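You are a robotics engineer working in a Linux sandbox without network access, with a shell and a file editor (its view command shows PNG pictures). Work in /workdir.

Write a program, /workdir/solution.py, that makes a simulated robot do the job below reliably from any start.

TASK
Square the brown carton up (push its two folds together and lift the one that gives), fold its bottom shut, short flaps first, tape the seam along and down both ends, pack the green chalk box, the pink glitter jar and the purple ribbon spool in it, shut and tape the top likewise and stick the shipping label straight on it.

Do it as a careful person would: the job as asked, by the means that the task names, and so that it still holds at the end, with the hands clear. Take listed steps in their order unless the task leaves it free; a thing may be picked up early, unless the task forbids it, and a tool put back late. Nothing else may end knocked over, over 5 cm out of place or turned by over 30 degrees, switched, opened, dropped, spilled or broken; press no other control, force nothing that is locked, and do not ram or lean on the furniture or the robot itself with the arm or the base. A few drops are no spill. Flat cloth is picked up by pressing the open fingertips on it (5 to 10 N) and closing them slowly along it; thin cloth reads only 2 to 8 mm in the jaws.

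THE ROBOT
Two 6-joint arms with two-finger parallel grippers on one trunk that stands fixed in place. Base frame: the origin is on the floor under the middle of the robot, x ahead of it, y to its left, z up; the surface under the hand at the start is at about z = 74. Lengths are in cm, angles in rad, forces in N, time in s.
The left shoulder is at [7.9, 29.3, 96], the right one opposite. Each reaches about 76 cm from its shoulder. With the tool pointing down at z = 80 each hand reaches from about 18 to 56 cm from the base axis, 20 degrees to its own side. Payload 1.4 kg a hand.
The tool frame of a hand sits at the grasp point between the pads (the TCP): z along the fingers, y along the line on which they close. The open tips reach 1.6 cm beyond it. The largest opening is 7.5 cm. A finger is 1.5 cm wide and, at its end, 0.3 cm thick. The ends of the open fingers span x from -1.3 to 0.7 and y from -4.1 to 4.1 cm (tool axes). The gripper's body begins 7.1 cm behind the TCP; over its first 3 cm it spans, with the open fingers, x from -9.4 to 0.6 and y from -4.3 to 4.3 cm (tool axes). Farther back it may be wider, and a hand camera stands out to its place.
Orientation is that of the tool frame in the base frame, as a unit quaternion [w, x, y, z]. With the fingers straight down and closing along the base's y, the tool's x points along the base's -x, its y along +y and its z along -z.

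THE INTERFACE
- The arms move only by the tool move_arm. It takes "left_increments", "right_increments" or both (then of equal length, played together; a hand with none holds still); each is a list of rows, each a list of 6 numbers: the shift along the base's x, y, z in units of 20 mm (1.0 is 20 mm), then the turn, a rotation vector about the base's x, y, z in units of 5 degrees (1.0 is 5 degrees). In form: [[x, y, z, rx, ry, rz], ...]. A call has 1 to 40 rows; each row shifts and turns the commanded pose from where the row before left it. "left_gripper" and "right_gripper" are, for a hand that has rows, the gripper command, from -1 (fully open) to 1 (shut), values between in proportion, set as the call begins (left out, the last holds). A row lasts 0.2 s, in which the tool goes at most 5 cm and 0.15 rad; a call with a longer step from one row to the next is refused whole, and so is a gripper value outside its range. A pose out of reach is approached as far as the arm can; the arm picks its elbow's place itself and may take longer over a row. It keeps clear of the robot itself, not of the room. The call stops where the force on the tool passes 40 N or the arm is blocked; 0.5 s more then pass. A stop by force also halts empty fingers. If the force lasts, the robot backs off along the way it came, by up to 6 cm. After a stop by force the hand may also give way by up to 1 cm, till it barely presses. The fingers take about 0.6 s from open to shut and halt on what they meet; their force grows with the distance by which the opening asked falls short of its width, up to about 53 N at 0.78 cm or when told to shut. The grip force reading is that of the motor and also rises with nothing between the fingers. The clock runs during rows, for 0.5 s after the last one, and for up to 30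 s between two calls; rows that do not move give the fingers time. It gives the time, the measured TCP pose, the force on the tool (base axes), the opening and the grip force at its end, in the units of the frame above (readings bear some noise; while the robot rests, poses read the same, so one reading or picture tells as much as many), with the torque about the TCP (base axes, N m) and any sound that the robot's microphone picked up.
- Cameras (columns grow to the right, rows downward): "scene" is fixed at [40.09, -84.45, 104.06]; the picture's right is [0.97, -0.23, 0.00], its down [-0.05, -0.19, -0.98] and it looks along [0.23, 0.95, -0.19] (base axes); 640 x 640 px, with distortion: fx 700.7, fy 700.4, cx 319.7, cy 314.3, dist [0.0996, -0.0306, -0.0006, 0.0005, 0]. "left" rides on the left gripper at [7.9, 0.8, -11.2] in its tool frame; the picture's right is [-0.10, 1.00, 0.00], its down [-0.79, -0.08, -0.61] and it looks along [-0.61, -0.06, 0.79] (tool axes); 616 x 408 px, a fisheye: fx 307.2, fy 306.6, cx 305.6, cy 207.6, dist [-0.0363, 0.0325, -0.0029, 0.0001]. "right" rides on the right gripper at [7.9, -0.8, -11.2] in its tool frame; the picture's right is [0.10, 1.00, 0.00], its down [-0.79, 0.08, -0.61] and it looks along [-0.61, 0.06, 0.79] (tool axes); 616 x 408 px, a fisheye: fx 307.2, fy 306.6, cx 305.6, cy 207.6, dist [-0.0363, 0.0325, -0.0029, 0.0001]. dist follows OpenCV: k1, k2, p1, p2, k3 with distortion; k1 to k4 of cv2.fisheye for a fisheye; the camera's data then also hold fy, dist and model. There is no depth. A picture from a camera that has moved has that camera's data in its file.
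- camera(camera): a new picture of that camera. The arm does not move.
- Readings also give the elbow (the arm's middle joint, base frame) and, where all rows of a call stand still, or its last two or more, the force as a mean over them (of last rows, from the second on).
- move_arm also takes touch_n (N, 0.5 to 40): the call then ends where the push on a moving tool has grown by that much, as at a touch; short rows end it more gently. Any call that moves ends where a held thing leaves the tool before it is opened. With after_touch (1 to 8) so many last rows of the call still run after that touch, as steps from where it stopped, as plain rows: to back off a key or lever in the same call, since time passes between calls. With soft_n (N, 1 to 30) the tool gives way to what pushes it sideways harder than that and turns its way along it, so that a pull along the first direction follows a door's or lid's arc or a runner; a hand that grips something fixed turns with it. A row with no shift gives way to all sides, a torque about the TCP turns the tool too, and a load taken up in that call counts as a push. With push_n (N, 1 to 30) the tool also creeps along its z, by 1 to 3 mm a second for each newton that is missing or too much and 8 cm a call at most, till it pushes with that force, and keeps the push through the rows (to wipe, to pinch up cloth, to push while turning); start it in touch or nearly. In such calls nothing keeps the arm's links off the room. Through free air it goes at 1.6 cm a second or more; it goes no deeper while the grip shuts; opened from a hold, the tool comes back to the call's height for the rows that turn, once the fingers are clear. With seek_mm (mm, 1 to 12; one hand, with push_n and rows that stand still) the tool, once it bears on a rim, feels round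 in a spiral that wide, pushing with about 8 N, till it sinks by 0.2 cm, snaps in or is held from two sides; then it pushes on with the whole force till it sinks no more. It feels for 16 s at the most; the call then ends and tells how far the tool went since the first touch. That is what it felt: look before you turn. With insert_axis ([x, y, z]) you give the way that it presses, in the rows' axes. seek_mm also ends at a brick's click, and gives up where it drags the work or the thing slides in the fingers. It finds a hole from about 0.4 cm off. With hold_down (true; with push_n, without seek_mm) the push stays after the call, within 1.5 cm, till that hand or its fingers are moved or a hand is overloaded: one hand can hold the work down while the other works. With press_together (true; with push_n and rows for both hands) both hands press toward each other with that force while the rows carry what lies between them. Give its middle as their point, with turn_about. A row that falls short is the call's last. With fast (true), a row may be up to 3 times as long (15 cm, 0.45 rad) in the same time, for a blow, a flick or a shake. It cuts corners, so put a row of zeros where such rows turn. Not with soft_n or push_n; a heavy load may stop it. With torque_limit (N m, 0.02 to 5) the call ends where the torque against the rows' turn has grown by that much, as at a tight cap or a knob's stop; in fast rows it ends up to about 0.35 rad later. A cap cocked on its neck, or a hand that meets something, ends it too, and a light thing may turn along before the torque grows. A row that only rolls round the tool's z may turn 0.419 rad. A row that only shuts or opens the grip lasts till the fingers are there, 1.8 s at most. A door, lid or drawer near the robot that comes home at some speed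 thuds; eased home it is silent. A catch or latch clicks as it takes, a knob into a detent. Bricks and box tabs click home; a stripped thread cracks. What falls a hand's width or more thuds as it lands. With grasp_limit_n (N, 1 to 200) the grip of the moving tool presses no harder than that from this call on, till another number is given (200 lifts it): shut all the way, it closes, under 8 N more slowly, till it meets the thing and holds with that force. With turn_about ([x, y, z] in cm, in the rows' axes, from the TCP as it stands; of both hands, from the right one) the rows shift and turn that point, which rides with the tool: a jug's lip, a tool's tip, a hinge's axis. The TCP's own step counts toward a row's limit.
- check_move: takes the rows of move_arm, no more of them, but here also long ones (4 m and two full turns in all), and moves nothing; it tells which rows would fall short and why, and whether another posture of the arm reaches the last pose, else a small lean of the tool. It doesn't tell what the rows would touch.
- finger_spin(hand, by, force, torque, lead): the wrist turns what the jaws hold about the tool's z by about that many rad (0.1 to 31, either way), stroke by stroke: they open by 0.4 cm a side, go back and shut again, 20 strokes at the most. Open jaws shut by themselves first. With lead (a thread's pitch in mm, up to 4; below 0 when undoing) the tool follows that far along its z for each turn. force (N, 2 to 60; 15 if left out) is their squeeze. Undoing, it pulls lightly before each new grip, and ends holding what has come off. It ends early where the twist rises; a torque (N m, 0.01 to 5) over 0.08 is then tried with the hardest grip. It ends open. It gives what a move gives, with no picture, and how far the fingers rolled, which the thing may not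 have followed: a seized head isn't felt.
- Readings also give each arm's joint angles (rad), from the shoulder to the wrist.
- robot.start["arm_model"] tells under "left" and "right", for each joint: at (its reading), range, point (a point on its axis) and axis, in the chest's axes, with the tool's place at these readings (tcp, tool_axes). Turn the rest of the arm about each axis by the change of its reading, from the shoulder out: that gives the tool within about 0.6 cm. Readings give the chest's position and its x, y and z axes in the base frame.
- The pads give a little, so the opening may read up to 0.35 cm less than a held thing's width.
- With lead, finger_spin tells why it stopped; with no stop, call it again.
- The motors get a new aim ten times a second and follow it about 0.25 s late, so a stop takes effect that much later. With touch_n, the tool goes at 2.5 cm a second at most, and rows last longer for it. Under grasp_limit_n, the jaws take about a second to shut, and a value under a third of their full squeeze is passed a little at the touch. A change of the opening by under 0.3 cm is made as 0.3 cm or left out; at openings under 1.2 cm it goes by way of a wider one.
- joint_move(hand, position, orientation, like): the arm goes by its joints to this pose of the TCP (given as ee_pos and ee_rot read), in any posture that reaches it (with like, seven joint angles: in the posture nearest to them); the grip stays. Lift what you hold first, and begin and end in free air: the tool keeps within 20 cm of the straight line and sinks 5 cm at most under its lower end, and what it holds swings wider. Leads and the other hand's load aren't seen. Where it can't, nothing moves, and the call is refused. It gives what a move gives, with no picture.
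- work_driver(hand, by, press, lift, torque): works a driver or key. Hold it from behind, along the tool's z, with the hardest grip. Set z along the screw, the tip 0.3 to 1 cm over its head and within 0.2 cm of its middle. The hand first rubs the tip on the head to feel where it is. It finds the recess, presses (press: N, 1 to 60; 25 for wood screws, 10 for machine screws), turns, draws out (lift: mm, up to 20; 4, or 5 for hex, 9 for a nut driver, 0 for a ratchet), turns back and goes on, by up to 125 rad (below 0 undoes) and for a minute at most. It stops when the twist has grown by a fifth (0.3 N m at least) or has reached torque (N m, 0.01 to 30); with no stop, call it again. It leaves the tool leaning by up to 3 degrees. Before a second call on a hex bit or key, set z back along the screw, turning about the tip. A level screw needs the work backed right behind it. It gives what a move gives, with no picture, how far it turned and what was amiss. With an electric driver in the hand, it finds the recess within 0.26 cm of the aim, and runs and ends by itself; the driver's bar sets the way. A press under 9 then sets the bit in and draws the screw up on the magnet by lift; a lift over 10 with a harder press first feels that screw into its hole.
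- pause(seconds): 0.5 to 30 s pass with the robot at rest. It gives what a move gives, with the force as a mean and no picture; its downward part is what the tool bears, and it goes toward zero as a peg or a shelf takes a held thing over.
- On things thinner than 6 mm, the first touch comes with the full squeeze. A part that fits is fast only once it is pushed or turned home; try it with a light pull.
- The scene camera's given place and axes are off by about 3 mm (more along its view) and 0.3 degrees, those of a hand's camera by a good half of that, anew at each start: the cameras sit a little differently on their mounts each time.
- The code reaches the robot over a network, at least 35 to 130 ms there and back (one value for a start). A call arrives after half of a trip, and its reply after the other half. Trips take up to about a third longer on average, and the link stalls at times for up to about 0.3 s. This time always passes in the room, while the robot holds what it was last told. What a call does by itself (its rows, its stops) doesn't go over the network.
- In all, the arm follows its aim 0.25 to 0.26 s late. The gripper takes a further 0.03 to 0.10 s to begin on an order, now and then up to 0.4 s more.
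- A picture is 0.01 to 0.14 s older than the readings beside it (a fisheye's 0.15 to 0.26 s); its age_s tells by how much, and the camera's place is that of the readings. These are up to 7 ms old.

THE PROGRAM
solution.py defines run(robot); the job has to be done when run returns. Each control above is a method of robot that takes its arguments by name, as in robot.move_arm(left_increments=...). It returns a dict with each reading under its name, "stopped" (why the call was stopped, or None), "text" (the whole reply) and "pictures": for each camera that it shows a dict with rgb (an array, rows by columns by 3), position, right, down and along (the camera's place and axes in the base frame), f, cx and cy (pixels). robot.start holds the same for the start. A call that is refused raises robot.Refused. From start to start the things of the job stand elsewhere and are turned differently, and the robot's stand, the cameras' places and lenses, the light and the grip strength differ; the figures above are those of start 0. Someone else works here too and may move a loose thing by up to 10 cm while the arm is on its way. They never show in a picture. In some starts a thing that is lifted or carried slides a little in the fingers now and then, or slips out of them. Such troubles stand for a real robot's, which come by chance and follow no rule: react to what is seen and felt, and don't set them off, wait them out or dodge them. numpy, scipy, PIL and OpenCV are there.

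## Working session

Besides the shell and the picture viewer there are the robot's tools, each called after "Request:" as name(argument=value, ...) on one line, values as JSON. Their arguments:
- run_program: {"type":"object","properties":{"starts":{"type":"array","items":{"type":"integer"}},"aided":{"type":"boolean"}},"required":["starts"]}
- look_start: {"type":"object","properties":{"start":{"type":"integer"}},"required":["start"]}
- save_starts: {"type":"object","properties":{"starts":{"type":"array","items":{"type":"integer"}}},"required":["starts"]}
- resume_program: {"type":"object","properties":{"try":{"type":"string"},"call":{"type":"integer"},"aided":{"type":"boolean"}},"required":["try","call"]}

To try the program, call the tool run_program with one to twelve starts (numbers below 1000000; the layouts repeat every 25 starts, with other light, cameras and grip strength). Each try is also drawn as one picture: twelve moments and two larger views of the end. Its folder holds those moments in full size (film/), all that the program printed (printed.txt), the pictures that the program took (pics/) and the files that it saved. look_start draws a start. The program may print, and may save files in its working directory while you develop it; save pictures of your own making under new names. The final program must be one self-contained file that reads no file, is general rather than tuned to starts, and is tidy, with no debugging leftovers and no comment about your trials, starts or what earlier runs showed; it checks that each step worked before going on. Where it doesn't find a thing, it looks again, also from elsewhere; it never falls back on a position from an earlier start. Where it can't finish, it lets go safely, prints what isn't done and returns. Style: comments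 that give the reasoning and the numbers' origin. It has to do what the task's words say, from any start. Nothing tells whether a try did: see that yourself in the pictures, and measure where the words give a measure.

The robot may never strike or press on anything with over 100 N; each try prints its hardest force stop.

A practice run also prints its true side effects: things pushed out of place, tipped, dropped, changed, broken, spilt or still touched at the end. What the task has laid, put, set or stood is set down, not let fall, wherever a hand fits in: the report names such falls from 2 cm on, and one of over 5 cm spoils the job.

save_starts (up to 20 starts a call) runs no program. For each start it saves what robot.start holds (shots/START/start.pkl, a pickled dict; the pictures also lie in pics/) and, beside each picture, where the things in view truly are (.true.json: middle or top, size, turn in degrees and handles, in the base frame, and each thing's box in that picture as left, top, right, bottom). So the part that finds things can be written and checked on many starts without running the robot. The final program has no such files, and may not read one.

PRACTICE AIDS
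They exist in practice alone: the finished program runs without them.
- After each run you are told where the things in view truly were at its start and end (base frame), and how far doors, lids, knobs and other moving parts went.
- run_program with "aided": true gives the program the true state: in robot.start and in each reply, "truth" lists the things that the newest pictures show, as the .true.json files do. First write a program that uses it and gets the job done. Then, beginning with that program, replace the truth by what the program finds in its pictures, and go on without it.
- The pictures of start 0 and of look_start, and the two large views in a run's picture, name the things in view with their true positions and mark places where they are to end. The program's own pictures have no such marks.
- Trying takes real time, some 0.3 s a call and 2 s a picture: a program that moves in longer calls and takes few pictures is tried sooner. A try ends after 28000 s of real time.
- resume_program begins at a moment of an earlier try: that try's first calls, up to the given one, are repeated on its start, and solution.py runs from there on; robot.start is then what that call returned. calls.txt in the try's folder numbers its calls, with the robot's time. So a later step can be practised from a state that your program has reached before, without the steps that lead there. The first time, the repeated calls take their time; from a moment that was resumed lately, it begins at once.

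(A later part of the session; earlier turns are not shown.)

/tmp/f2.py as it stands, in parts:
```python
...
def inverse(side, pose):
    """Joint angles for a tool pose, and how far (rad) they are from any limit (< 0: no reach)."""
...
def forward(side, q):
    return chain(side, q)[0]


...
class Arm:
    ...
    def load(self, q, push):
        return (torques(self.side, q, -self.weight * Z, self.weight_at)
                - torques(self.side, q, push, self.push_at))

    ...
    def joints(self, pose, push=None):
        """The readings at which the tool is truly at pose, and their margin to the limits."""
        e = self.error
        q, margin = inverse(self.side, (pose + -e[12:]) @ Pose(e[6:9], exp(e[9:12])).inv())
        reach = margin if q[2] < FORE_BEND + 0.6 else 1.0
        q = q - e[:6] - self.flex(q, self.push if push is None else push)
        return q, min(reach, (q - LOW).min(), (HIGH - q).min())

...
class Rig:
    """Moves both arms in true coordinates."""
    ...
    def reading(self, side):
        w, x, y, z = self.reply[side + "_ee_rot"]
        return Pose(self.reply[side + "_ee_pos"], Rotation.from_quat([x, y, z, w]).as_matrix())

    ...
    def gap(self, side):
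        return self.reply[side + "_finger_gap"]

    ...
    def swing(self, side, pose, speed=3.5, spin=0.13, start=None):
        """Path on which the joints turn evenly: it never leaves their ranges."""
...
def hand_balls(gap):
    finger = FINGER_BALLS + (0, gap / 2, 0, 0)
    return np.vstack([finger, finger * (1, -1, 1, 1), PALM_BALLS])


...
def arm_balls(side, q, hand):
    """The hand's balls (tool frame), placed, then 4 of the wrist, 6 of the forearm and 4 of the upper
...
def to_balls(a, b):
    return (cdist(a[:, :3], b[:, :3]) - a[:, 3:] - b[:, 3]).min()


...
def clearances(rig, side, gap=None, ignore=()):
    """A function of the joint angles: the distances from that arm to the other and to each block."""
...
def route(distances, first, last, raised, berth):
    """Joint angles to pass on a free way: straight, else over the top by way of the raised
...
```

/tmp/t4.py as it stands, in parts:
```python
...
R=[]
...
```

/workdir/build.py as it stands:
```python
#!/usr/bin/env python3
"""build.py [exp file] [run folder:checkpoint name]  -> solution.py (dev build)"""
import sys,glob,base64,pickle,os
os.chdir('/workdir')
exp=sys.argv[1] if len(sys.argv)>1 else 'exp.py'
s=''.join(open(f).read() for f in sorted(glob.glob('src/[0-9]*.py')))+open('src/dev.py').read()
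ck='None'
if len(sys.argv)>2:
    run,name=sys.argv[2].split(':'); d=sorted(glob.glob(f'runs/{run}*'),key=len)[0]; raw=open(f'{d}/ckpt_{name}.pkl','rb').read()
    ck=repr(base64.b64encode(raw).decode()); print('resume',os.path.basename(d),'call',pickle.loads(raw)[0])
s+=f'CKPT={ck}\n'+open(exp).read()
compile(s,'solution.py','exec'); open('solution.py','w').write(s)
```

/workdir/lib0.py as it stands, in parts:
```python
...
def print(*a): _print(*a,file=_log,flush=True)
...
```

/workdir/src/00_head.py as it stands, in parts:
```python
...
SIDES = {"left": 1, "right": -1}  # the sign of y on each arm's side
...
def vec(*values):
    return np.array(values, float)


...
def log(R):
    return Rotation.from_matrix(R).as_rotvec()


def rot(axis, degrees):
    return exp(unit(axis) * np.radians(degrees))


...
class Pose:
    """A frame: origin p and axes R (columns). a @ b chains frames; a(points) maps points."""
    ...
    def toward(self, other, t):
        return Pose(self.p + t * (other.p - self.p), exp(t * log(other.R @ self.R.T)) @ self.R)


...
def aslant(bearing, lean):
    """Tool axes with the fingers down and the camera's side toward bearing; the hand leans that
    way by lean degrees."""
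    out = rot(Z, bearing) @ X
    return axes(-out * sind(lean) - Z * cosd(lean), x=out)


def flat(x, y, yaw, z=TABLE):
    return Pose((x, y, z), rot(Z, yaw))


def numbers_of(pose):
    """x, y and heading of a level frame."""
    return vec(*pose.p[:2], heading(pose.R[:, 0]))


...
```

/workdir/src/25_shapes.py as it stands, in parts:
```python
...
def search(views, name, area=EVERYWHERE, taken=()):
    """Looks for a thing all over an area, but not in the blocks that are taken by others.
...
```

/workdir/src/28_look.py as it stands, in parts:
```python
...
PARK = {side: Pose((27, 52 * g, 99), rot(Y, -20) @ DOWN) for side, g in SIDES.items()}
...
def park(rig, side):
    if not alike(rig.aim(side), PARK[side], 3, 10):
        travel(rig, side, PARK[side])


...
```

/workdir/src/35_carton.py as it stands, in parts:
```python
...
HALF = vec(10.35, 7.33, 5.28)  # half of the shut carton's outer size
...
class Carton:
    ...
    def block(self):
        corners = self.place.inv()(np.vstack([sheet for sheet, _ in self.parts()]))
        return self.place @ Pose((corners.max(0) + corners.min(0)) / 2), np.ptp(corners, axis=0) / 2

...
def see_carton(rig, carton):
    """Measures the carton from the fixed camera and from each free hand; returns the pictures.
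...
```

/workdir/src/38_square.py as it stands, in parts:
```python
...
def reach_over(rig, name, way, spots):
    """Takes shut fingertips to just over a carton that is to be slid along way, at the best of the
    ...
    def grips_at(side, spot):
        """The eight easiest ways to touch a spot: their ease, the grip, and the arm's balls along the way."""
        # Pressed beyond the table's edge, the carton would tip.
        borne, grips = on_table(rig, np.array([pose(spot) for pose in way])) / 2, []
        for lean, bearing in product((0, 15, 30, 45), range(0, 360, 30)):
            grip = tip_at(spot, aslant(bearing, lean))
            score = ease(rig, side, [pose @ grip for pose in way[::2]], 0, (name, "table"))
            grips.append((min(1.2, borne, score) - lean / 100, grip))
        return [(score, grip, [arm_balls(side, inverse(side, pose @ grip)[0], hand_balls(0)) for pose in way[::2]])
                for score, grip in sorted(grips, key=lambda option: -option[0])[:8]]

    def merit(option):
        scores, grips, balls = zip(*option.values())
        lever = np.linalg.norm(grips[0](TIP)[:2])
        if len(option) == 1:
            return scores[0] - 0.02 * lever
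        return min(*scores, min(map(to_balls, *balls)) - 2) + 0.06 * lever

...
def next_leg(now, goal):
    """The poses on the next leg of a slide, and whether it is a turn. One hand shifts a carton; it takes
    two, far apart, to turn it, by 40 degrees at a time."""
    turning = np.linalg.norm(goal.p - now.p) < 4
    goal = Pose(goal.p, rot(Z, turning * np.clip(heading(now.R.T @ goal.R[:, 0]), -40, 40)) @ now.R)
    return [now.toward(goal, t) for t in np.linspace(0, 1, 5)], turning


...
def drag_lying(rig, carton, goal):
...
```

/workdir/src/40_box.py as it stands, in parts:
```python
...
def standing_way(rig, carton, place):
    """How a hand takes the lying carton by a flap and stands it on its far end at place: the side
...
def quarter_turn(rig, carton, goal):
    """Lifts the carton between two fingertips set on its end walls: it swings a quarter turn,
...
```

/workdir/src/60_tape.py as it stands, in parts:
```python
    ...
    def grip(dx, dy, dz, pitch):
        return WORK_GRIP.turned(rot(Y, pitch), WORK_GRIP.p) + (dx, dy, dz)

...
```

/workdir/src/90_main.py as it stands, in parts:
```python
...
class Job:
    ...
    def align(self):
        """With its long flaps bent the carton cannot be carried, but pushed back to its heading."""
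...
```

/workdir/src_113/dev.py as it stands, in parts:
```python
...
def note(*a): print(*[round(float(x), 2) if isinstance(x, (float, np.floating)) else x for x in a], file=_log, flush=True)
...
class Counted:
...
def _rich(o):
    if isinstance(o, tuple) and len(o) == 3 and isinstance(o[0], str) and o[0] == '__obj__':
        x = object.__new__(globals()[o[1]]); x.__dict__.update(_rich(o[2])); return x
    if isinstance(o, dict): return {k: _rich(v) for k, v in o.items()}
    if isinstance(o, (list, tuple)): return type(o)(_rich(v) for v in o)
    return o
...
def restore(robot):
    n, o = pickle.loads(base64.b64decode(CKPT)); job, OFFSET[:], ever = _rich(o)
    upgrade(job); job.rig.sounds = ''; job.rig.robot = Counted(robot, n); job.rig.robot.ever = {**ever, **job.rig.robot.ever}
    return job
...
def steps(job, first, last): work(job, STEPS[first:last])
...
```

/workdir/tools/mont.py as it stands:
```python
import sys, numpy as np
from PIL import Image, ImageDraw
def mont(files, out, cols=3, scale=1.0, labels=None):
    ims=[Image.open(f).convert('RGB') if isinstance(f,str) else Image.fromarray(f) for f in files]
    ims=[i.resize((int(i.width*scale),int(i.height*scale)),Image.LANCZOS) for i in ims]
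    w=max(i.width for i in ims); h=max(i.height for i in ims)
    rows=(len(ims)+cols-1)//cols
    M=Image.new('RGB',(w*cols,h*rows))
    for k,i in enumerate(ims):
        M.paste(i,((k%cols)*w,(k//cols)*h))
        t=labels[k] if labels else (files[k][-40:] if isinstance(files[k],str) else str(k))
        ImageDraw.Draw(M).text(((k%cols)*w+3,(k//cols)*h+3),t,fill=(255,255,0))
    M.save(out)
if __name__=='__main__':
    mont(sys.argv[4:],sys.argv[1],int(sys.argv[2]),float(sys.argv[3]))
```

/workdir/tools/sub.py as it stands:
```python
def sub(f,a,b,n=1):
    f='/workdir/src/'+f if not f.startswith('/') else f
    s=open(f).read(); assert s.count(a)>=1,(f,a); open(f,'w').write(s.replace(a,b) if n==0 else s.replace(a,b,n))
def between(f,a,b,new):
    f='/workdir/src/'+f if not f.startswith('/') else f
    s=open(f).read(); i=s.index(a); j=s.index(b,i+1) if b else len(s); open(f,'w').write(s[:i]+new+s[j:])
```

Request:
resume_program(try="115_start211", call=350, aided=true)

```text
start 211: the program ran to its end; ended at 859 s after 39 calls; force stops 0; side effects: none; picture: runs/118_start211/film.png
truly, at the start (base frame, cm): brown carton middle [51.3, -29.6, 74.2], turned -106.0 degrees; green chalk box middle [47.2, 1.6, 75.2], turned 97.0 degrees; brown carton inside top [47.0, -28.4, 81.3], turned -106.0 degrees; pink glitter jar middle [37.7, -6.1, 75.8], turned -144.0 degrees; purple ribbon spool middle [56.2, 16.0, 75.4], turned -109.0 degrees; shipping label middle [63.7, -2.5, 81.5], turned -122.0 degrees; brown carton left bottom flap middle [44.2, -24.4, 74.8], turned to 0.0 degrees (shut 90.0, open 0.0); brown carton front bottom flap middle [43.0, -27.2, 74.2], turned to 0.0 degrees (shut 90.0, open 0.0); brown carton back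 bottom flap middle [39.1, -40.6, 75.1], turned to 0.0 degrees (shut 90.0, open 0.0); brown carton left wall middle [52.2, -26.7, 74.8], turned to 2.0 degrees (shut 90.0, open 0.0); brown carton right bottom flap middle [38.7, -43.6, 74.4], turned to -0.0 degrees (shut 90.0, open 0.0); brown carton back wall middle [47.4, -43.0, 75.1], turned to 178.0 degrees (shut 90.0, open 0.0); brown carton left top flap middle [60.1, -29.0, 74.8], turned to 0.0 degrees (shut 90.0, open 0.0); brown carton front top flap middle [59.6, -32.0, 74.2], turned to 0.0 degrees (shut 90.0, open 0.0); brown carton back top flap middle [55.7, -45.4, 75.1], turned to 0.0 degrees (shut 90.0, open 0.0); label feeder middle [66.5, -4.3, 77.7], turned -122.0 degrees
truly, at the end (base frame, cm): brown carton middle [42.1, -22.4, 88.5], turned -40.0 degrees; green chalk box middle [47.8, 15.9, 75.2], turned 82.0 degrees; brown carton inside top [45.0, -19.0, 81.4], turned -40.0 degrees; pink glitter jar middle [39.5, 21.9, 75.8], turned -124.0 degrees; purple ribbon spool middle [56.2, 16.0, 75.4], turned -109.0 degrees; shipping label middle [63.7, -2.5, 81.5], turned -122.0 degrees; brown carton left wall middle [34.4, -15.9, 81.3], turned to 89.3 degrees (shut 90.0, open 0.0); brown carton front top flap middle [36.6, -29.0, 88.5], turned to 1.1 degrees (shut 90.0, open 0.0); brown carton left bottom flap middle [40.1, -14.6, 81.4], turned to 89.9 degrees (shut 90.0, open 0.0); brown carton front bottom flap middle [45.4, -18.6, 85.0], turned to 90.2 degrees (shut 90.0, open 0.0); brown carton left top flap middle [29.1, -22.2, 81.3], turned to -0.0 degrees (shut 90.0, open 0.0); brown carton back bottom flap middle [45.5, -18.6, 77.7], turned to 90.1 degrees (shut 90.0, open 0.0); brown carton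 right bottom flap middle [50.3, -23.1, 81.3], turned to 89.9 degrees (shut 90.0, open 0.0); brown carton back wall middle [42.2, -22.5, 74.2], turned to 90.7 degrees (shut 90.0, open 0.0); brown carton back top flap middle [36.7, -29.1, 74.2], turned to 0.2 degrees (shut 90.0, open 0.0); brown carton right wall middle [50.0, -29.0, 81.4], turned to 89.3 degrees (shut 90.0, open 0.0)
truly, parts that move: brown carton left bottom flap turns from 90 (shut) to 0 (open) degrees: 0 at the start, -0.6 to 140 on the way, 89.9 at the end; brown carton front bottom flap turns from 90 (shut) to 0 (open) degrees: 0 at the start, -1.5 to 90.3 on the way, 90.2 at the end; brown carton back bottom flap turns from 90 (shut) to 0 (open) degrees: 0 at the start, -18.8 to 90.3 on the way, 90.1 at the end; brown carton left wall turns from 90 (shut) to 0 (open) degrees: 2 at the start, 2 to 135 on the way, 89.3 at the end; brown carton right bottom flap turns from 90 (shut) to 0 (open) degrees: -0 at the start, -0 to 144.7 on the way, 89.9 at the end; brown carton back wall turns from 90 (shut) to 0 (open) degrees: 178 at the start, 45 to 178 on the way, 90.7 at the end; brown carton left top flap turns from 90 (shut) to 0 (open) degrees: 0 at the start, 0 to 0 on the way, -0 at the end; brown carton front top flap turns from 90 (shut) to 0 (open) degrees: 0 at the start, 0 to 3.6 on the way, 1.1 at the end
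```

```bash
cd /workdir; cut -c1-220 runs/118_start211/log.txt | grep -v " z " | tail -30
```

```text
  confirm [0.  0.1 0.9] 0.95 0.95
  #365 SEE 48.9 -13.4 134.8 L sh -1 (0 0 0 0) q 0.96 | err 0.2 0.0 0.0 1 wall 89.3 B 90,-,90,90 T 0,0,1,0
GOAL [ 41.  -21.9 137. ]
  reach over ['right'] 0.98 ['0.1 -3.5 14.1']
  #380 SEE 41.0 -22.0 139.7 L sh -1 (0 0 0 0) q 0.90 | err 0.0 -0.0 0.0 0 wall 89.3 B 90,-,90,90 T 0,0,1,0
  stand 29 88 right [100, 1]
  stand 20 86 right [80, 1]
  stand 20 90 right [80, 1]
   standing ways [True, True, True, False]
GOAL [ 41.  -21.9 112. ]
  reach over ['left', 'right'] 1.41 ['8.5 0.0 14.1', '-8.5 0.0 14.1']
  STOP 384 row 16 (row 16: the arm would meet the other arm; short by 1.9 cm and 0.052 rad)
  STOP 386 row 13 (row 13: the arm would meet the other arm; short by 1.8 cm and 0.017 rad)
  STOP 388 row 13 (row 13: the arm would meet the other arm; short by 2.1 cm and 0.017 rad)
CRASH NoWay('an arm would meet the robot')
TROUBLE an arm would meet the robot ['drag_lying:grips = reach_over(rig, "carton", way, s', 'reach_over:travel(rig, side, eased(rig, side, way[0', 'travel:raise NoWay("an arm would meet the robot']
```

```bash
cd /workdir; tail -8 runs/118_start211/calls.txt | cut -c1-400; cat > /tmp/t.py <<'E'
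exec(open('/workdir/tools/dev.py').read())
job,off,ever=_rich(pickle.load(open('/workdir/runs/115_start211/ckpt_6.pkl','rb'))[1])
rig=job.rig; rig.robot=type('R',(),{'n':0})()
c=job.carton; c.place=flat(41,-22,139.7); c.lying=True; c.sealed=True; c.taped=False; c.flaps[:]=0; rig.room['carton']=c.block()
for s in SIDES: rig.arms[s].aim=PARK[s]
got={}
def travel(rig,side,pose,**k): got[side]=pose
way,t=next_leg(c.place,flat(41,-21.9,112)); top=(2*HALF[1]-0.6)*Z
g=reach_over(rig,'carton',way,[{side: top + g * x * X for side, g in SIDES.items()} for x in (-8.5, 8.5)])
np.set_printoptions(precision=2,suppress=True)
for name,P in (('hover',got),('on',{s:way[0]@g[s] for s in g})):
    B={s:arm_balls(s,inverse(s,P[s])[0],hand_balls(0)) for s in P}
    D=cdist(B['left'][:,:3],B['right'][:,:3])-B['left'][:,3:]-B['right'][:,3]
    print(name,D.min(),np.unravel_index(D.argmin(),D.shape),{s:(inverse(s,P[s])[0],P[s].R[:,2],P[s].R[:,0]) for s in P})
E
python3 /tmp/t.py; rm -f view/a.png; ls runs/118_start211/film | tail -3
```

```text
382 831.0 s move_arm
383 838.5 s move_arm
384 842.6 s move_arm
385 846.3 s move_arm
386 849.5 s move_arm
387 852.6 s move_arm
388 855.9 s move_arm
389 859.0 s move_arm
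  reach over ['left', 'right'] 1.41 ['8.5 0.0 14.1', '-8.5 0.0 14.1']
hover 3.7739706930081347 (np.int64(26), np.int64(36)) {'left': (array([1.05, 0.79, 0.94, 0.91, 1.74, 0.31]), array([ 0.38, -0.32, -0.87]), array([-0.66,  0.56, -0.5 ])), 'right': (array([0.04, 0.79, 0.9 , 1.45, 1.57, 0.22]), array([ 0.,  0., -1.]), array([-0.98,  0.18,  0.  ]))}
on 3.773970693008142 (np.int64(26), np.int64(36)) {'left': (array([1.05, 0.79, 1.1 , 0.75, 1.74, 0.31]), array([ 0.38, -0.32, -0.87]), array([-0.66,  0.56, -0.5 ])), 'right': (array([0.04, 0.78, 1.08, 1.29, 1.57, 0.22]), array([ 0.,  0., -1.]), array([-0.98,  0.18,  0.  ]))}
09_711s.png
10_800s.png
11_859s.png
```

```bash
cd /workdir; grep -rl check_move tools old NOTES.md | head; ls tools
```

```text
camlib.py
clear.py
crop.py
dev.py
dry.py
dryrun.py
ends.py
exp_all.py
exp_of.sh
fit1.py
fit2.py
gunlib.py
label_exp.txt
last.sh
lay.py
mont.py
sub.py
sum.sh
```

```bash
cd /workdir; cat > exp.py <<'E'
import re
def experiment(robot):
    job=restore(robot); rig=job.rig
    for s in SIDES: park(rig,s)
    rs=np.random.default_rng(1); out=[]
    for ql in ([1.05, 0.79, 0.94, 0.91, 1.74, 0.31],[0.9,0.55,1.0,1.2,1.5,0.9],[0.8,0.6,1.0,1.0,1.3,-1.2]):
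        ql=np.array(ql); ql[1]-=0.15
        travel(rig,'left',forward('left',ql),gap=0); rig.grip('right',0)
        L=arm_balls('left',rig.arms['left'].read,hand_balls(0)); tl=rig.reading('left')
        q0=inverse('right',rig.arms['right'].told)[0]
        n=0
        while n<45:
            P=Pose(tl.p+rs.normal(0,4,3)+(0,-3,0),aslant(rs.uniform(0,360),rs.uniform(0,45)))
            q1,m=inverse('right',P)
            if m<0.1: continue
            f=lambda t: to_balls(L,arm_balls('right',q0+(q1-q0)*t,hand_balls(0)))
            ts=np.linspace(0,1,200); d=np.array([f(t) for t in ts])
            if d.min()>-1.5: continue
            ta=ts[np.argmax(d<9)]; tb=ts[np.argmax(d<-1.5)]
            T=np.r_[np.linspace(0,ta,9)[1:-1],np.linspace(ta,tb,33)]
            rows=[]; a=rig.arms['right'].told
            for t in T:
                b=forward('right',q0+(q1-q0)*t); rows.append(np.r_[(b.p-a.p)/2,np.degrees(log(b.R@a.R.T))/5].tolist()); a=b
            txt=robot.check_move(right_increments=rows)['text']; n+=1
            mm=re.search(r'rows? (\d+)',txt)
            if n==1: note(txt[:400])
            if mm and 'other arm' in txt:
                k=int(mm.group(1))-1; q=q0+(q1-q0)*T[k]; B=arm_balls('right',q,hand_balls(0))
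                D=cdist(L[:,:3],B[:,:3])-L[:,3:]-B[:,3]; i,j=np.unravel_index(D.argmin(),D.shape)
                out.append((rig.arms['left'].read.copy(),inverse('left',rig.arms['left'].told)[0],q,q0+(q1-q0)*T[k-1]))
                note(k,'%.1f'%D.min(),int(i),int(j))
    pickle.dump(out,open('meet.pkl','wb'))
E
./build.py exp.py 115_start211:6
```

```text
resume 115_start211 call 350
```

Request:
resume_program(try="115_start211", call=350, aided=false)

```text
start 211: the program ran to its end; ended at 803 s after 143 calls; force stops 0; side effects: none; picture: runs/119_start211/film.png
truly, at the start (base frame, cm): brown carton middle [51.3, -29.6, 74.2], turned -106.0 degrees; green chalk box middle [47.2, 1.6, 75.2], turned 97.0 degrees; brown carton inside top [47.0, -28.4, 81.3], turned -106.0 degrees; pink glitter jar middle [37.7, -6.1, 75.8], turned -144.0 degrees; purple ribbon spool middle [56.2, 16.0, 75.4], turned -109.0 degrees; shipping label middle [63.7, -2.5, 81.5], turned -122.0 degrees; brown carton left bottom flap middle [44.2, -24.4, 74.8], turned to 0.0 degrees (shut 90.0, open 0.0); brown carton front bottom flap middle [43.0, -27.2, 74.2], turned to 0.0 degrees (shut 90.0, open 0.0); brown carton back bottom flap middle [39.1, -40.6, 75.1], turned to 0.0 degrees (shut 90.0, open 0.0); brown carton left wall middle [52.2, -26.7, 74.8], turned to 2.0 degrees (shut 90.0, open 0.0); brown carton right bottom flap middle [38.7, -43.6, 74.4], turned to -0.0 degrees (shut 90.0, open 0.0); brown carton back wall middle [47.4, -43.0, 75.1], turned to 178.0 degrees (shut 90.0, open 0.0); brown carton left top flap middle [60.1, -29.0, 74.8], turned to 0.0 degrees (shut 90.0, open 0.0); brown carton front top flap middle [59.6, -32.0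, 74.2], turned to 0.0 degrees (shut 90.0, open 0.0); brown carton back top flap middle [55.7, -45.4, 75.1], turned to 0.0 degrees (shut 90.0, open 0.0); label feeder middle [66.5, -4.3, 77.7], turned -122.0 degrees
truly, at the end (base frame, cm): brown carton middle [42.6, -21.9, 86.1], turned -42.0 degrees; green chalk box middle [47.8, 15.9, 75.2], turned 82.0 degrees; brown carton inside top [47.3, -16.6, 90.6], turned -42.0 degrees; pink glitter jar middle [39.5, 21.9, 75.8], turned -124.0 degrees; purple ribbon spool middle [56.2, 16.0, 75.4], turned -109.0 degrees; shipping label middle [63.7, -2.5, 81.5], turned -122.0 degrees; brown carton left bottom flap middle [42.5, -12.2, 90.8], turned to 90.0 degrees (shut 90.0, open 0.0); brown carton back bottom flap middle [49.9, -14.0, 91.2], turned to 90.2 degrees (shut 90.0, open 0.0); brown carton front bottom flap middle [44.9, -19.3, 91.2], turned to 90.3 degrees (shut 90.0, open 0.0); brown carton left wall middle [39.8, -9.8, 86.1], turned to 89.3 degrees (shut 90.0, open 0.0); brown carton right bottom flap middle [52.4, -21.0, 90.8], turned to 90.0 degrees (shut 90.0, open 0.0); brown carton back wall middle [52.3, -11.3, 86.1], turned to 90.7 degrees (shut 90.0, open 0.0); brown carton right wall middle [55.0, -23.4, 86.1], turned to 89.3 degrees (shut 90.0, open 0.0); brown carton left top flap middle [39.8, -9.8, 77.9], turned to -0.0 degrees (shut 90.0, open 0.0); brown carton back top flap middle [52.3, -11.3, 77.5], turned to -0.3 degrees (shut 90.0, open 0.0); brown carton front top flap middle [42.6, -21.9, 77.5], turned to 1.1 degrees (shut 90.0, open 0.0)
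truly, parts that move: brown carton left bottom flap turns from 90 (shut) to 0 (open) degrees: 0 at the start, 0 to 90 on the way, 90 at the end; brown carton front bottom flap turns from 90 (shut) to 0 (open) degrees: 0 at the start, 0 to 90.3 on the way, 90.3 at the end; brown carton back bottom flap turns from 90 (shut) to 0 (open) degrees: 0 at the start, 0 to 90.2 on the way, 90.2 at the end; brown carton left wall turns from 90 (shut) to 0 (open) degrees: 2 at the start, 2 to 89.3 on the way, 89.3 at the end; brown carton right bottom flap turns from 90 (shut) to 0 (open) degrees: -0 at the start, -0 to 90 on the way, 90 at the end; brown carton back wall turns from 90 (shut) to 0 (open) degrees: 178 at the start, 90.7 to 178 on the way, 90.7 at the end; brown carton left top flap turns from 90 (shut) to 0 (open) degrees: 0 at the start, 0 to 0 on the way, -0 at the end; brown carton front top flap turns from 90 (shut) to 0 (open) degrees: 0 at the start, 0 to 1.1 on the way, 1.1 at the end
```

```bash
cd /workdir; head -c 700 runs/119_start211/log.txt; echo; grep -E "^[0-9]+ " runs/119_start211/log.txt | sort -k2 -n | awk '{printf "%s(%s,%s) ",$2,$3,$4}'; echo; tail -2 runs/119_start211/log.txt
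```

```text
every row is in reach
34 -0.1 26 38
39 -1.5 17 22
37 -0.8 26 30
37 -1.0 26 39
35 -0.4 15 22
37 -1.0 26 38
38 -1.3 18 22
34 -0.2 26 38
36 -0.9 16 36
37 -1.0 26 40
36 -0.4 37 37
39 -1.7 26 37
38 -1.3 13 9
37 -1.0 19 38
39 -1.6 15 25
36 -0.4 26 29
right hand would fall short: row 40 (row 40: the arm would meet the other arm; short by 0.4 cm and 0.0 rad; no clear posture reaches the last pose from here; it does with the tool turned by [-0.052, 0.262, -0.035] rad about the base axes)
39 -1.5 26 37
36 -0.9 26 28
39 -1.7 23 37
37 -1.0 26 30
35 -0.6 37 37
37 -1.0 17 28
36 -1.1 26 37
35 -0.4 37 37
39 -1.5 15 28
31 -0.4 23 37
35 -0.7 37 37
37 -0.9 37 37
every row is in reach
36 -0.6 28 40
34 -0.3 28 3
-1.7(23,37) -1.7(26,37) -1.6(15,25) -1.5(15,28) -1.5(17,22) -1.5(26,37) -1.5(5,25) -1.4(28,30) -1.4(5,25) -1.3(13,9) -1.3(18,22) -1.3(28,37) -1.2(28,38) -1.1(26,37) -1.0(17,28) -1.0(19,38) -1.0(26,30) -1.0(26,38) -1.0(26,39) -1.0(26,40) -1.0(28,30) -0.9(16,36) -0.9(26,28) -0.9(28,38) -0.9(37,37) -0.8(28,37) -0.8(26,30) -0.7(37,37) -0.7(28,37) -0.7(5,25) -0.6(37,37) -0.6(28,40) -0.4(23,37) -0.4(15,22) -0.4(37,37) -0.4(26,29) -0.4(37,37) -0.3(28,38) -0.2(26,38) -0.1(26,38) 
37 -1.0 28 30
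37 -0.9 28 38
```

```bash
cd /workdir; cat >> /tmp/t.py <<'E'
for name,P in (('hover',got),):
    B={s:arm_balls(s,rig.arms[s].joints(P[s])[0],hand_balls(0)) for s in P}
    D=cdist(B['left'][:,:3],B['right'][:,:3])-B['left'][:,3:]-B['right'][:,3]
    print('readings',D.min(),np.unravel_index(D.argmin(),D.shape))
for s in SIDES: print(s,np.degrees(rig.arms[s].error[:6]),rig.arms[s].error[6:9],rig.arms[s].error[12:])
rig.reply['left_finger_gap']=0; rig.reply['right_finger_gap']=4
rig.arms['left'].aim=got['left']
here=PARK['right']; pose=got['right']; side='right'
def raised(pose):
        q = inverse(side, pose)[0]
        ups = [inverse(side, pose + rise * Z) for rise in (4, 8, 14, 20)]
        return [up for up, margin in ups if margin > 0.1] + [q - (0, tilt, 0, 0, 0, 0) for tilt in (0.25, 0.5)]
for berth in (2,4):
  path=[here]
  for q in route(clearances(rig, side, 0), inverse(side, here)[0], inverse(side, pose)[0],(raised(here), raised(pose)), berth):
    path += rig.swing(side, forward(side, q), speed=3.2, start=path[-1])
  Lr=arm_balls('left',rig.arms['left'].joints(got['left'])[0],hand_balls(0)); Lt=arm_balls('left',inverse('left',got['left'])[0],hand_balls(0))
  print([(round(to_balls(Lt,arm_balls(side,inverse(side,p)[0],hand_balls(0))),1),round(to_balls(Lr,arm_balls(side,rig.arms[side].joints(p)[0],hand_balls(0))),1)) for p in path[1:]])
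E
python3 /tmp/t.py | sed 's/np.float64//g'
```

```text
  reach over ['left', 'right'] 1.41 ['8.5 0.0 14.1', '-8.5 0.0 14.1']
hover 3.7739706930081347 (np.int64(26), np.int64(36)) {'left': (array([1.05, 0.79, 0.94, 0.91, 1.74, 0.31]), array([ 0.38, -0.32, -0.87]), array([-0.66,  0.56, -0.5 ])), 'right': (array([0.04, 0.79, 0.9 , 1.45, 1.57, 0.22]), array([ 0.,  0., -1.]), array([-0.98,  0.18,  0.  ]))}
on 3.773970693008142 (np.int64(26), np.int64(36)) {'left': (array([1.05, 0.79, 1.1 , 0.75, 1.74, 0.31]), array([ 0.38, -0.32, -0.87]), array([-0.66,  0.56, -0.5 ])), 'right': (array([0.04, 0.78, 1.08, 1.29, 1.57, 0.22]), array([ 0.,  0., -1.]), array([-0.98,  0.18,  0.  ]))}
readings 3.3834022319268184 (np.int64(19), np.int64(36))
left [-1.   -1.01  0.65  3.52 -1.04 -2.2 ] [ 0.16 -0.15  0.03] [ 0.25 -0.17 -0.24]
right [ 0.17 -1.36  0.71  1.15  0.14  2.82] [-0.44 -0.01 -0.03] [-0.14  0.17 -0.14]
[((21.2), (20.2)), ((20.9), (19.8)), ((20.4), (19.2)), ((19.6), (18.2)), ((18.4), (17.1)), ((17.2), (15.8)), ((15.9), (14.5)), ((14.4), (13.0)), ((11.8), (11.5)), ((9.0), (9.5)), ((6.0), (6.6)), ((3.1), (3.8)), ((3.5), (4.4)), ((4.3), (3.6)), ((4.2), (3.3)), ((3.8), (3.4))]
[((21.2), (20.2)), ((20.8), (19.7)), ((20.1), (19.0)), ((19.3), (18.1)), ((18.3), (16.9)), ((16.9), (15.6)), ((15.5), (14.2)), ((13.9), (12.7)), ((12.2), (11.1)), ((10.4), (9.3)), ((8.5), (7.5)), ((6.2), (5.6)), ((3.8), (3.4))]
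```

View /workdir/runs/118_start211/film/11_859s.png

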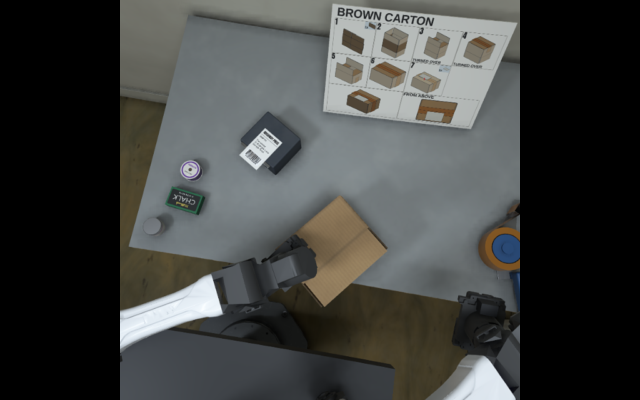

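```bash
cd /workdir; cat > exp.py <<'E'
import re
def experiment(robot):
    rig=Rig(Counted(robot))
    note(rig.arms['left'].read.round(2).tolist(), rig.arms['right'].read.round(2).tolist(), rig.gap('left'), rig.gap('right'))
    rs=np.random.default_rng(1); out=[]
    L=arm_balls('left',rig.arms['left'].read,hand_balls(0)); tl=rig.reading('left')
    q0=inverse('right',rig.arms['right'].told)[0]
    n=0; P0=forward('right',vec(0.04, 0.79, 0.9 , 1.45, 1.57, 0.22))
    while n<60:
        P=Pose(P0.p+(n>0)*rs.normal(0,4,3)+(-3,4,0),exp((n>0)*rs.normal(0,0.3,3))@P0.R)
        q1,m=inverse('right',P)
        if m<0.05: n+=n==0; continue
        f=lambda t: to_balls(L,arm_balls('right',q0+(q1-q0)*t,hand_balls(0)))
        ts=np.linspace(0,1,200); d=np.array([f(t) for t in ts])
        if d.min()>2 and n: continue
        ta=ts[np.argmax(d<11)]; tb=ts[np.argmax(d<-2)] if d.min()<-2 else 1
        T=np.r_[np.linspace(0,ta,9)[1:-1],np.linspace(ta,tb,33)]
        rows=[]; a=rig.arms['right'].told
        for t in T:
            b=forward('right',q0+(q1-q0)*t); rows.append(np.r_[(b.p-a.p)/2,np.degrees(log(b.R@a.R.T))/5].tolist()); a=b
        txt=robot.check_move(right_increments=rows)['text']; n+=1
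        mm=re.search(r'rows? (\d+)',txt)
        if n==1: note(txt[:400])
        if mm and 'other arm' in txt:
            k=int(mm.group(1))-1; q=q0+(q1-q0)*T[k]; B=arm_balls('right',q,hand_balls(0))
            D=cdist(L[:,:3],B[:,:3])-L[:,3:]-B[:,3]; i,j=np.unravel_index(D.argmin(),D.shape)
            out.append((rig.arms['left'].read.copy(),q,q0+(q1-q0)*T[k-1]))
            note(k,'%.1f'%D.min(),int(i),int(j))
        else: note('free to',d.min())
    pickle.dump(out,open('meet.pkl','wb'))
E
./build.py exp.py
```

```text
(no output)
```

Request:
resume_program(try="118_start211", call=383)

```text
start 211: the program ran to its end; ended at 850 s after 60 calls; force stops 0; side effects: none; picture: runs/120_start211/film.png
truly, at the start (base frame, cm): brown carton middle [51.3, -29.6, 74.2], turned -106.0 degrees; green chalk box middle [47.2, 1.6, 75.2], turned 97.0 degrees; brown carton inside top [47.0, -28.4, 81.3], turned -106.0 degrees; pink glitter jar middle [37.7, -6.1, 75.8], turned -144.0 degrees; purple ribbon spool middle [56.2, 16.0, 75.4], turned -109.0 degrees; shipping label middle [63.7, -2.5, 81.5], turned -122.0 degrees; brown carton left bottom flap middle [44.2, -24.4, 74.8], turned to 0.0 degrees (shut 90.0, open 0.0); brown carton front bottom flap middle [43.0, -27.2, 74.2], turned to 0.0 degrees (shut 90.0, open 0.0); brown carton back bottom flap middle [39.1, -40.6, 75.1], turned to 0.0 degrees (shut 90.0, open 0.0); brown carton left wall middle [52.2, -26.7, 74.8], turned to 2.0 degrees (shut 90.0, open 0.0); brown carton right bottom flap middle [38.7, -43.6, 74.4], turned to -0.0 degrees (shut 90.0, open 0.0); brown carton back wall middle [47.4, -43.0, 75.1], turned to 178.0 degrees (shut 90.0, open 0.0); brown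 carton left top flap middle [60.1, -29.0, 74.8], turned to 0.0 degrees (shut 90.0, open 0.0); brown carton front top flap middle [59.6, -32.0, 74.2], turned to 0.0 degrees (shut 90.0, open 0.0); brown carton back top flap middle [55.7, -45.4, 75.1], turned to 0.0 degrees (shut 90.0, open 0.0); label feeder middle [66.5, -4.3, 77.7], turned -122.0 degrees
truly, at the end (base frame, cm): brown carton middle [42.1, -22.4, 88.5], turned -40.0 degrees; green chalk box middle [47.8, 15.9, 75.2], turned 82.0 degrees; pink glitter jar middle [39.5, 21.9, 75.8], turned -124.0 degrees; purple ribbon spool middle [56.2, 16.0, 75.4], turned -109.0 degrees; shipping label middle [63.7, -2.5, 81.5], turned -122.0 degrees; brown carton left wall middle [34.4, -15.9, 81.3], turned to 89.3 degrees (shut 90.0, open 0.0); brown carton front top flap middle [36.6, -29.0, 88.5], turned to 1.1 degrees (shut 90.0, open 0.0); brown carton left bottom flap middle [40.1, -14.6, 81.4], turned to 89.9 degrees (shut 90.0, open 0.0); brown carton front bottom flap middle [45.4, -18.6, 85.0], turned to 90.2 degrees (shut 90.0, open 0.0); brown carton left top flap middle [29.1, -22.2, 81.3], turned to -0.0 degrees (shut 90.0, open 0.0); brown carton back bottom flap middle [45.5, -18.6, 77.7], turned to 90.1 degrees (shut 90.0, open 0.0); brown carton right bottom flap middle [50.3, -23.1, 81.3], turned to 89.9 degrees (shut 90.0, open 0.0); brown carton back wall middle [42.2, -22.5, 74.2], turned to 90.7 degrees (shut 90.0, open 0.0); brown carton back top flap middle [36.7, -29.1, 74.2], turned to 0.2 degrees (shut 90.0, open 0.0); brown carton right wall middle [50.0, -29.0, 81.4], turned to 89.3 degrees (shut 90.0, open 0.0); brown carton right top flap middle [44.7, -35.3, 81.4], turned to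 0.0 degrees (shut 90.0, open 0.0)
truly, parts that move: brown carton left bottom flap turns from 90 (shut) to 0 (open) degrees: 0 at the start, 0 to 90 on the way, 89.9 at the end; brown carton front bottom flap turns from 90 (shut) to 0 (open) degrees: 0 at the start, 0 to 90.3 on the way, 90.2 at the end; brown carton back bottom flap turns from 90 (shut) to 0 (open) degrees: 0 at the start, 0 to 90.2 on the way, 90.1 at the end; brown carton left wall turns from 90 (shut) to 0 (open) degrees: 2 at the start, 2 to 89.3 on the way, 89.3 at the end; brown carton right bottom flap turns from 90 (shut) to 0 (open) degrees: -0 at the start, -0 to 90 on the way, 89.9 at the end; brown carton back wall turns from 90 (shut) to 0 (open) degrees: 178 at the start, 90.7 to 178 on the way, 90.7 at the end; brown carton left top flap turns from 90 (shut) to 0 (open) degrees: 0 at the start, 0 to 0 on the way, -0 at the end; brown carton front top flap turns from 90 (shut) to 0 (open) degrees: 0 at the start, 0 to 1.1 on the way, 1.1 at the end
```

```bash
cd /workdir; head -c 600 runs/120_start211/log.txt; echo; grep -E "^[0-9]+ " runs/120_start211/log.txt | sort -k2 -n | awk '{printf "%s(%s,%s) ",$2,$3,$4}'; echo; grep free runs/120_start211/log.txt | awk '{printf "%s ",$3}'
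```

```text
[1.08, 0.79, 0.9, 0.86, 1.77, 0.36] [-0.87, 0.04, 1.73, 1.1, 1.31, -0.88] 0.0 0.0
every row is in reach
free to -2.21
free to -2.43
free to -0.88
free to 0.02
free to 0.16
28 0.1 19 36
free to -3.42
free to -3.28
free to 0.93
free to -3.06
28 4.5 37 45
36 -0.8 37 42
free to -3.08
39 0.9 9 36
36 -0.2 37 44
30 2.8 18 36
free to -2.22
39 -2.1 37 43
free to -0.13
38 -1.4 9 36
free to 0.19
35 0.2 37 40
free to -2.03
free to -1.11
free to -1.83
free to -1.91
free to -0.63
free to -1.88
free to -2.66
free to 0.84
35 -1.8 26 34
36 -0.8 37 43
free to -0.25
28 2.5 37 44
free to 0.04
35 -1.6 28 36
free t
-2.1(37,43) -1.8(26,34) -1.6(28,36) -1.6(26,36) -1.4(9,36) -0.8(37,42) -0.8(37,43) -0.4(10,35) -0.2(37,44) 0.1(19,36) 0.2(37,40) 0.5(37,40) 0.7(37,44) 0.9(9,36) 1.8(26,36) 2.5(37,44) 2.8(18,36) 4.5(37,45) 
-2.21 -2.43 -0.88 0.02 0.16 -3.42 -3.28 0.93 -3.06 -3.08 -2.22 -0.13 0.19 -2.03 -1.11 -1.83 -1.91 -0.63 -1.88 -2.66 0.84 -0.25 0.04 -0.71 -0.92 -1.29 -3.14 -0.55 -1.46 -0.24 0.37 0.04 -4.31 -3.55 1.8 0.03 -1.27 1.97 0.56 -2.09 1.33 0.64 
```

```bash
cd /workdir; cat > /tmp/e.py <<'E'
exec(open('/workdir/tools/sub.py').read())
sub('38_square.py','"""The eight easiest ways to touch a spot: their ease, the grip, and the arm\'s balls along the way."""','"""The easiest ways to touch a spot: their ease, the grip, and the arm\'s balls along the way."""')
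sub('38_square.py','key=lambda option: -option[0])[:8]]','key=lambda option: -option[0])[:16]]')
sub('38_square.py','min(*scores, min(map(to_balls, *balls)) - 2) + 0.06 * lever','min(*scores, min(map(to_balls, *balls)) / 4 - 0.5) + 0.06 * lever')
E
python3 /tmp/e.py; python3 /tmp/t.py | head -4;  cat > exp.py <<'E'
def experiment(robot):
    job=restore(robot); rig,carton=job.rig,job.carton
    halfway=job.works[0]@Pose(-3*Y)
    job.align(); quarter_turn(rig,carton,halfway); see_carton(rig,carton)
    for goal in (halfway@Pose(11*Y), halfway@Pose(11*Y,rot(Z,-25)), halfway@Pose(R=rot(Z,-25)), halfway, halfway@Pose(-8*X), halfway@Pose(-8*X,rot(Z,35))):
        note('GOAL',numbers_of(goal))
        drag_lying(rig,carton,goal); see_carton(rig,carton)
        note('   standing ways',[bool(standing_way(rig,carton,job.works[0].toward(job.packing,t))) for t in (0,.33,.67,1)])
    steps(job,6,7)
E
./build.py exp.py 115_start211:6
```

```text
  reach over ['left', 'right'] 1.41 ['8.5 0.0 14.1', '-8.5 0.0 14.1']
hover 5.387888875463635 (np.int64(37), np.int64(43)) {'left': (array([1.05, 0.79, 0.94, 0.91, 1.74, 0.31]), array([ 0.38, -0.32, -0.87]), array([-0.66,  0.56, -0.5 ])), 'right': (array([ 0.06,  0.47,  1.4 ,  1.02,  1.5 , -0.28]), array([ 0.24,  0.09, -0.97]), array([-0.91, -0.33, -0.26]))}
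on 6.435745493345064 (np.int64(37), np.int64(43)) {'left': (array([1.05, 0.79, 1.1 , 0.75, 1.74, 0.31]), array([ 0.38, -0.32, -0.87]), array([-0.66,  0.56, -0.5 ])), 'right': (array([ 0.06,  0.49,  1.53,  0.87,  1.5 , -0.28]), array([ 0.24,  0.09, -0.97]), array([-0.91, -0.33, -0.26]))}
readings 4.3179359225249465 (np.int64(37), np.int64(43))
resume 115_start211 call 350
```

Request:
resume_program(try="115_start211", call=350, aided=true)

```text
start 211: the program ran to its end; ended at 770 s after 7 calls; force stops 0; side effects: none; picture: runs/121_start211/film.png
truly, at the start (base frame, cm): brown carton middle [51.3, -29.6, 74.2], turned -106.0 degrees; green chalk box middle [47.2, 1.6, 75.2], turned 97.0 degrees; brown carton inside top [47.0, -28.4, 81.3], turned -106.0 degrees; pink glitter jar middle [37.7, -6.1, 75.8], turned -144.0 degrees; purple ribbon spool middle [56.2, 16.0, 75.4], turned -109.0 degrees; shipping label middle [63.7, -2.5, 81.5], turned -122.0 degrees; brown carton left bottom flap middle [44.2, -24.4, 74.8], turned to 0.0 degrees (shut 90.0, open 0.0); brown carton front bottom flap middle [43.0, -27.2, 74.2], turned to 0.0 degrees (shut 90.0, open 0.0); brown carton back bottom flap middle [39.1, -40.6, 75.1], turned to 0.0 degrees (shut 90.0, open 0.0); brown carton left wall middle [52.2, -26.7, 74.8], turned to 2.0 degrees (shut 90.0, open 0.0); brown carton right bottom flap middle [38.7, -43.6, 74.4], turned to -0.0 degrees (shut 90.0, open 0.0); brown carton back wall middle [47.4, -43.0, 75.1], turned to 178.0 degrees (shut 90.0, open 0.0); brown carton left top flap middle [60.1, -29.0, 74.8], turned to 0.0 degrees (shut 90.0, open 0.0); brown carton front top flap middle [59.6, -32.0, 74.2], turned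 to 0.0 degrees (shut 90.0, open 0.0); brown carton back top flap middle [55.7, -45.4, 75.1], turned to 0.0 degrees (shut 90.0, open 0.0); label feeder middle [66.5, -4.3, 77.7], turned -122.0 degrees
truly, at the end (base frame, cm): brown carton middle [53.0, -15.1, 88.5], turned -49.0 degrees; green chalk box middle [47.8, 15.9, 75.2], turned 82.0 degrees; brown carton inside top [56.4, -12.2, 81.4], turned -49.0 degrees; pink glitter jar middle [39.5, 21.9, 75.8], turned -124.0 degrees; purple ribbon spool middle [56.2, 16.0, 75.4], turned -109.0 degrees; shipping label middle [63.7, -2.5, 81.5], turned -122.0 degrees; brown carton left top flap middle [40.2, -12.9, 81.3], turned to 0.0 degrees (shut 90.0, open 0.0); brown carton left wall middle [46.4, -7.5, 81.3], turned to 89.3 degrees (shut 90.0, open 0.0); brown carton right wall middle [59.8, -22.8, 81.4], turned to 89.3 degrees (shut 90.0, open 0.0); brown carton front top flap middle [46.5, -20.8, 88.5], turned to 1.1 degrees (shut 90.0, open 0.0); brown carton front bottom flap middle [56.9, -11.8, 85.0], turned to 90.3 degrees (shut 90.0, open 0.0); brown carton right top flap middle [53.6, -28.2, 81.4], turned to 0.0 degrees (shut 90.0, open 0.0); brown carton left bottom flap middle [52.3, -7.1, 81.4], turned to 89.9 degrees (shut 90.0, open 0.0); brown carton back bottom flap middle [57.0, -11.9, 77.7], turned to 90.2 degrees (shut 90.0, open 0.0); brown carton back wall middle [53.2, -15.2, 74.2], turned to 90.7 degrees (shut 90.0, open 0.0); brown carton back top flap middle [46.6, -20.9, 74.2], turned to 1.2 degrees (shut 90.0, open 0.0)
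truly, parts that move: brown carton left bottom flap turns from 90 (shut) to 0 (open) degrees: 0 at the start, 0 to 90 on the way, 89.9 at the end; brown carton front bottom flap turns from 90 (shut) to 0 (open) degrees: 0 at the start, 0 to 90.3 on the way, 90.3 at the end; brown carton back bottom flap turns from 90 (shut) to 0 (open) degrees: 0 at the start, 0 to 90.2 on the way, 90.2 at the end; brown carton left wall turns from 90 (shut) to 0 (open) degrees: 2 at the start, 2 to 89.3 on the way, 89.3 at the end; brown carton right bottom flap turns from 90 (shut) to 0 (open) degrees: -0 at the start, -0 to 90 on the way, 89.9 at the end; brown carton back wall turns from 90 (shut) to 0 (open) degrees: 178 at the start, 90.7 to 178 on the way, 90.7 at the end; brown carton left top flap turns from 90 (shut) to 0 (open) degrees: 0 at the start, 0 to 0 on the way, 0 at the end; brown carton front top flap turns from 90 (shut) to 0 (open) degrees: 0 at the start, 0 to 1.1 on the way, 1.1 at the end
```

```bash
cd /workdir; cut -c1-220 runs/121_start211/log.txt | tail -30; cat runs/121_start211/calls.txt | tail -8
```

```text
  confirm [-0.   0.   1.1] 0.95 0.95
  #354 z 85.6 box 0.4 -4.4 0.5 yaw 1 tilt -180 l in box 11.2 -8.3 2.7 lag 0.2 0.1 -0.1 r in box -10.6 -4.7 1.0 lag -0.3 0.2 -0.5
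  #355 z 85.6 box 0.3 -4.4 0.6 yaw 0 tilt 180 l in box 11.2 -8.1 2.9 lag 0.2 -0.2 -0.2 r in box -10.5 -4.8 1.1 lag -0.2 0.3 -0.5
  #356 z 91.8 box -0.4 -0.5 -6.0 yaw -1 tilt 87 l in box 11.3 -4.2 4.4 lag 0.2 -0.4 -0.9 r in box -10.6 -4.3 0.5 lag -0.3 -0.1 -0.3
  STOP 357 stopped in row 12 (left hand): the arm was blocked (hand on something outside); the commanded pose is now the measured one
CRASH Halted('stopped in row 12 (left hand): the arm was blocked (hand on something outside); the commanded pose is now the measured one')
TROUBLE stopped in row 12 (left hand): the arm was blocked (hand on something outside); the commanded pose is now the measured one ['quarter_turn:carry(over, 0.8)', 'carry:rig.play({side: [rig.aim(side).toward(en']
350 748.2 s camera
351 752.4 s move_arm
352 757.0 s move_arm
353 757.1 s camera
354 759.9 s move_arm
355 761.1 s move_arm
356 766.2 s move_arm
357 769.8 s move_arm
```

```bash
cd /workdir; head -12 runs/118_start211/log.txt | cut -c1-200; ls runs | awk -F_ '$1>=106' | wc -l; for d in runs/10[6-9]_* runs/11[0-5]_*; do [ -f $d/log.txt ] && grep -H -E "ERR.*(carry|quarter)|STOP.*blocked" $d/log.txt | cut -c1-170; done | head -60
```

```text
  confirm [0.  0.1 0.9] 0.95 0.95
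  #354 z 85.6 box 0.4 -4.4 0.5 yaw 1 tilt 180 l in box 11.2 -8.4 2.6 lag 0.2 0.2 0.0 r in box -10.7 -4.7 1.0 lag -0.3 0.2 -0.5
  #355 z 85.6 box 0.4 -4.5 0.7 yaw 0 tilt 180 l in box 11.2 -8.1 2.8 lag 0.2 -0.2 -0.1 r in box -10.6 -4.7 1.1 lag -0.3 0.2 -0.3
  #356 z 91.8 box -0.4 -0.7 -6.1 yaw -1 tilt 89 l in box 11.3 -4.4 4.5 lag 0.3 -0.4 -1.1 r in box -10.6 -4.4 0.5 lag -0.2 -0.0 -0.4
  #357 z 91.8 box -0.4 -1.0 -5.6 yaw -1 tilt 93 l in box 11.4 -4.6 4.7 lag 0.4 -0.2 -0.9 r in box -10.6 -4.2 0.6 lag -0.2 -0.1 0.2
  #358 z 85.5 box 0.1 -1.0 -4.1 yaw -1 tilt 90 l in box 11.1 -1.8 5.0 lag 0.2 -0.2 -0.3 r in box -10.6 -4.3 0.6 lag -0.4 -0.2 0.3
  #359 z 85.5 box 0.2 -1.0 -4.2 yaw -1 tilt 90 l in box 11.3 -1.5 5.2 lag 0.4 0.0 -0.6 r in box -10.6 -3.9 0.7 lag -0.4 -0.1 -0.3
  #365 SEE 48.9 -13.4 134.8 L sh -1 (0 0 0 0) q 0.96 | err 0.2 0.0 0.0 1 wall 89.3 B 90,-,90,90 T 0,0,1,0
GOAL [ 41.  -21.9 137. ]
  reach over ['right'] 0.98 ['0.1 -3.5 14.1']
  #375  box 41.0 -22.0 81.3 yaw 140 z (-6 -8 0) wall 89.3 B 90,-,90,90 T 0,0,1,0
  #380 SEE 41.0 -22.0 139.7 L sh -1 (0 0 0 0) q 0.90 | err 0.0 -0.0 0.0 0 wall 89.3 B 90,-,90,90 T 0,0,1,0
61
runs/109_start156/log.txt:  STOP 643 stopped in row 3 (left hand): the arm was blocked (hand on something outside); the commanded pose is now the measured one
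runs/109_start156/log.txt:  STOP 647 stopped in row 4 (left hand): the arm was blocked (forearm on the robot's body); the commanded pose is now the measured one
runs/109_start156/log.txt:  STOP 648 stopped in row 1 (left hand): the arm was blocked (forearm on the robot's body); the commanded pose is now the measured one
runs/109_start156/log.txt:  STOP 649 stopped in row 2 (left hand): the arm was blocked (forearm on the robot's body); the commanded pose is now the measured one
runs/109_start156/log.txt:  STOP 650 stopped in row 8 (left hand): the arm was blocked (hand on something outside); the commanded pose is now the measured one
runs/109_start161/log.txt:  STOP 361 stopped in row 12 (left hand): the arm was blocked (hand on something outside); the commanded pose is now the measured one
runs/109_start166/log.txt:  ERR 344 left [-0.002, -0.033, -0.013, -0.125] carry
runs/109_start166/log.txt:  ERR 345 left [-0.004, 0.0, -0.008, -0.129] carry
runs/109_start167/log.txt:  ERR 346 left [-0.013, -0.014, -0.037, -0.135] carry
runs/109_start167/log.txt:  ERR 348 left [-0.005, -0.029, -0.012, -0.141] carry
runs/109_start167/log.txt:  ERR 349 left [-0.007, 0.001, -0.01, -0.144] carry
runs/110_start153/log.txt:  ERR 301 right [0.013, 0.099, -0.212, 0.095] carry
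runs/110_start153/log.txt:  ERR 302 right [0.027, -0.106, 0.142, -0.211] carry
runs/110_start153/log.txt:  ERR 303 right [0.029, -0.038, 0.205, -0.264] carry
runs/110_start153/log.txt:  STOP 304 stopped in row 3 (left hand): the arm was blocked (hand on something outside); the commanded pose is now the measured one
```

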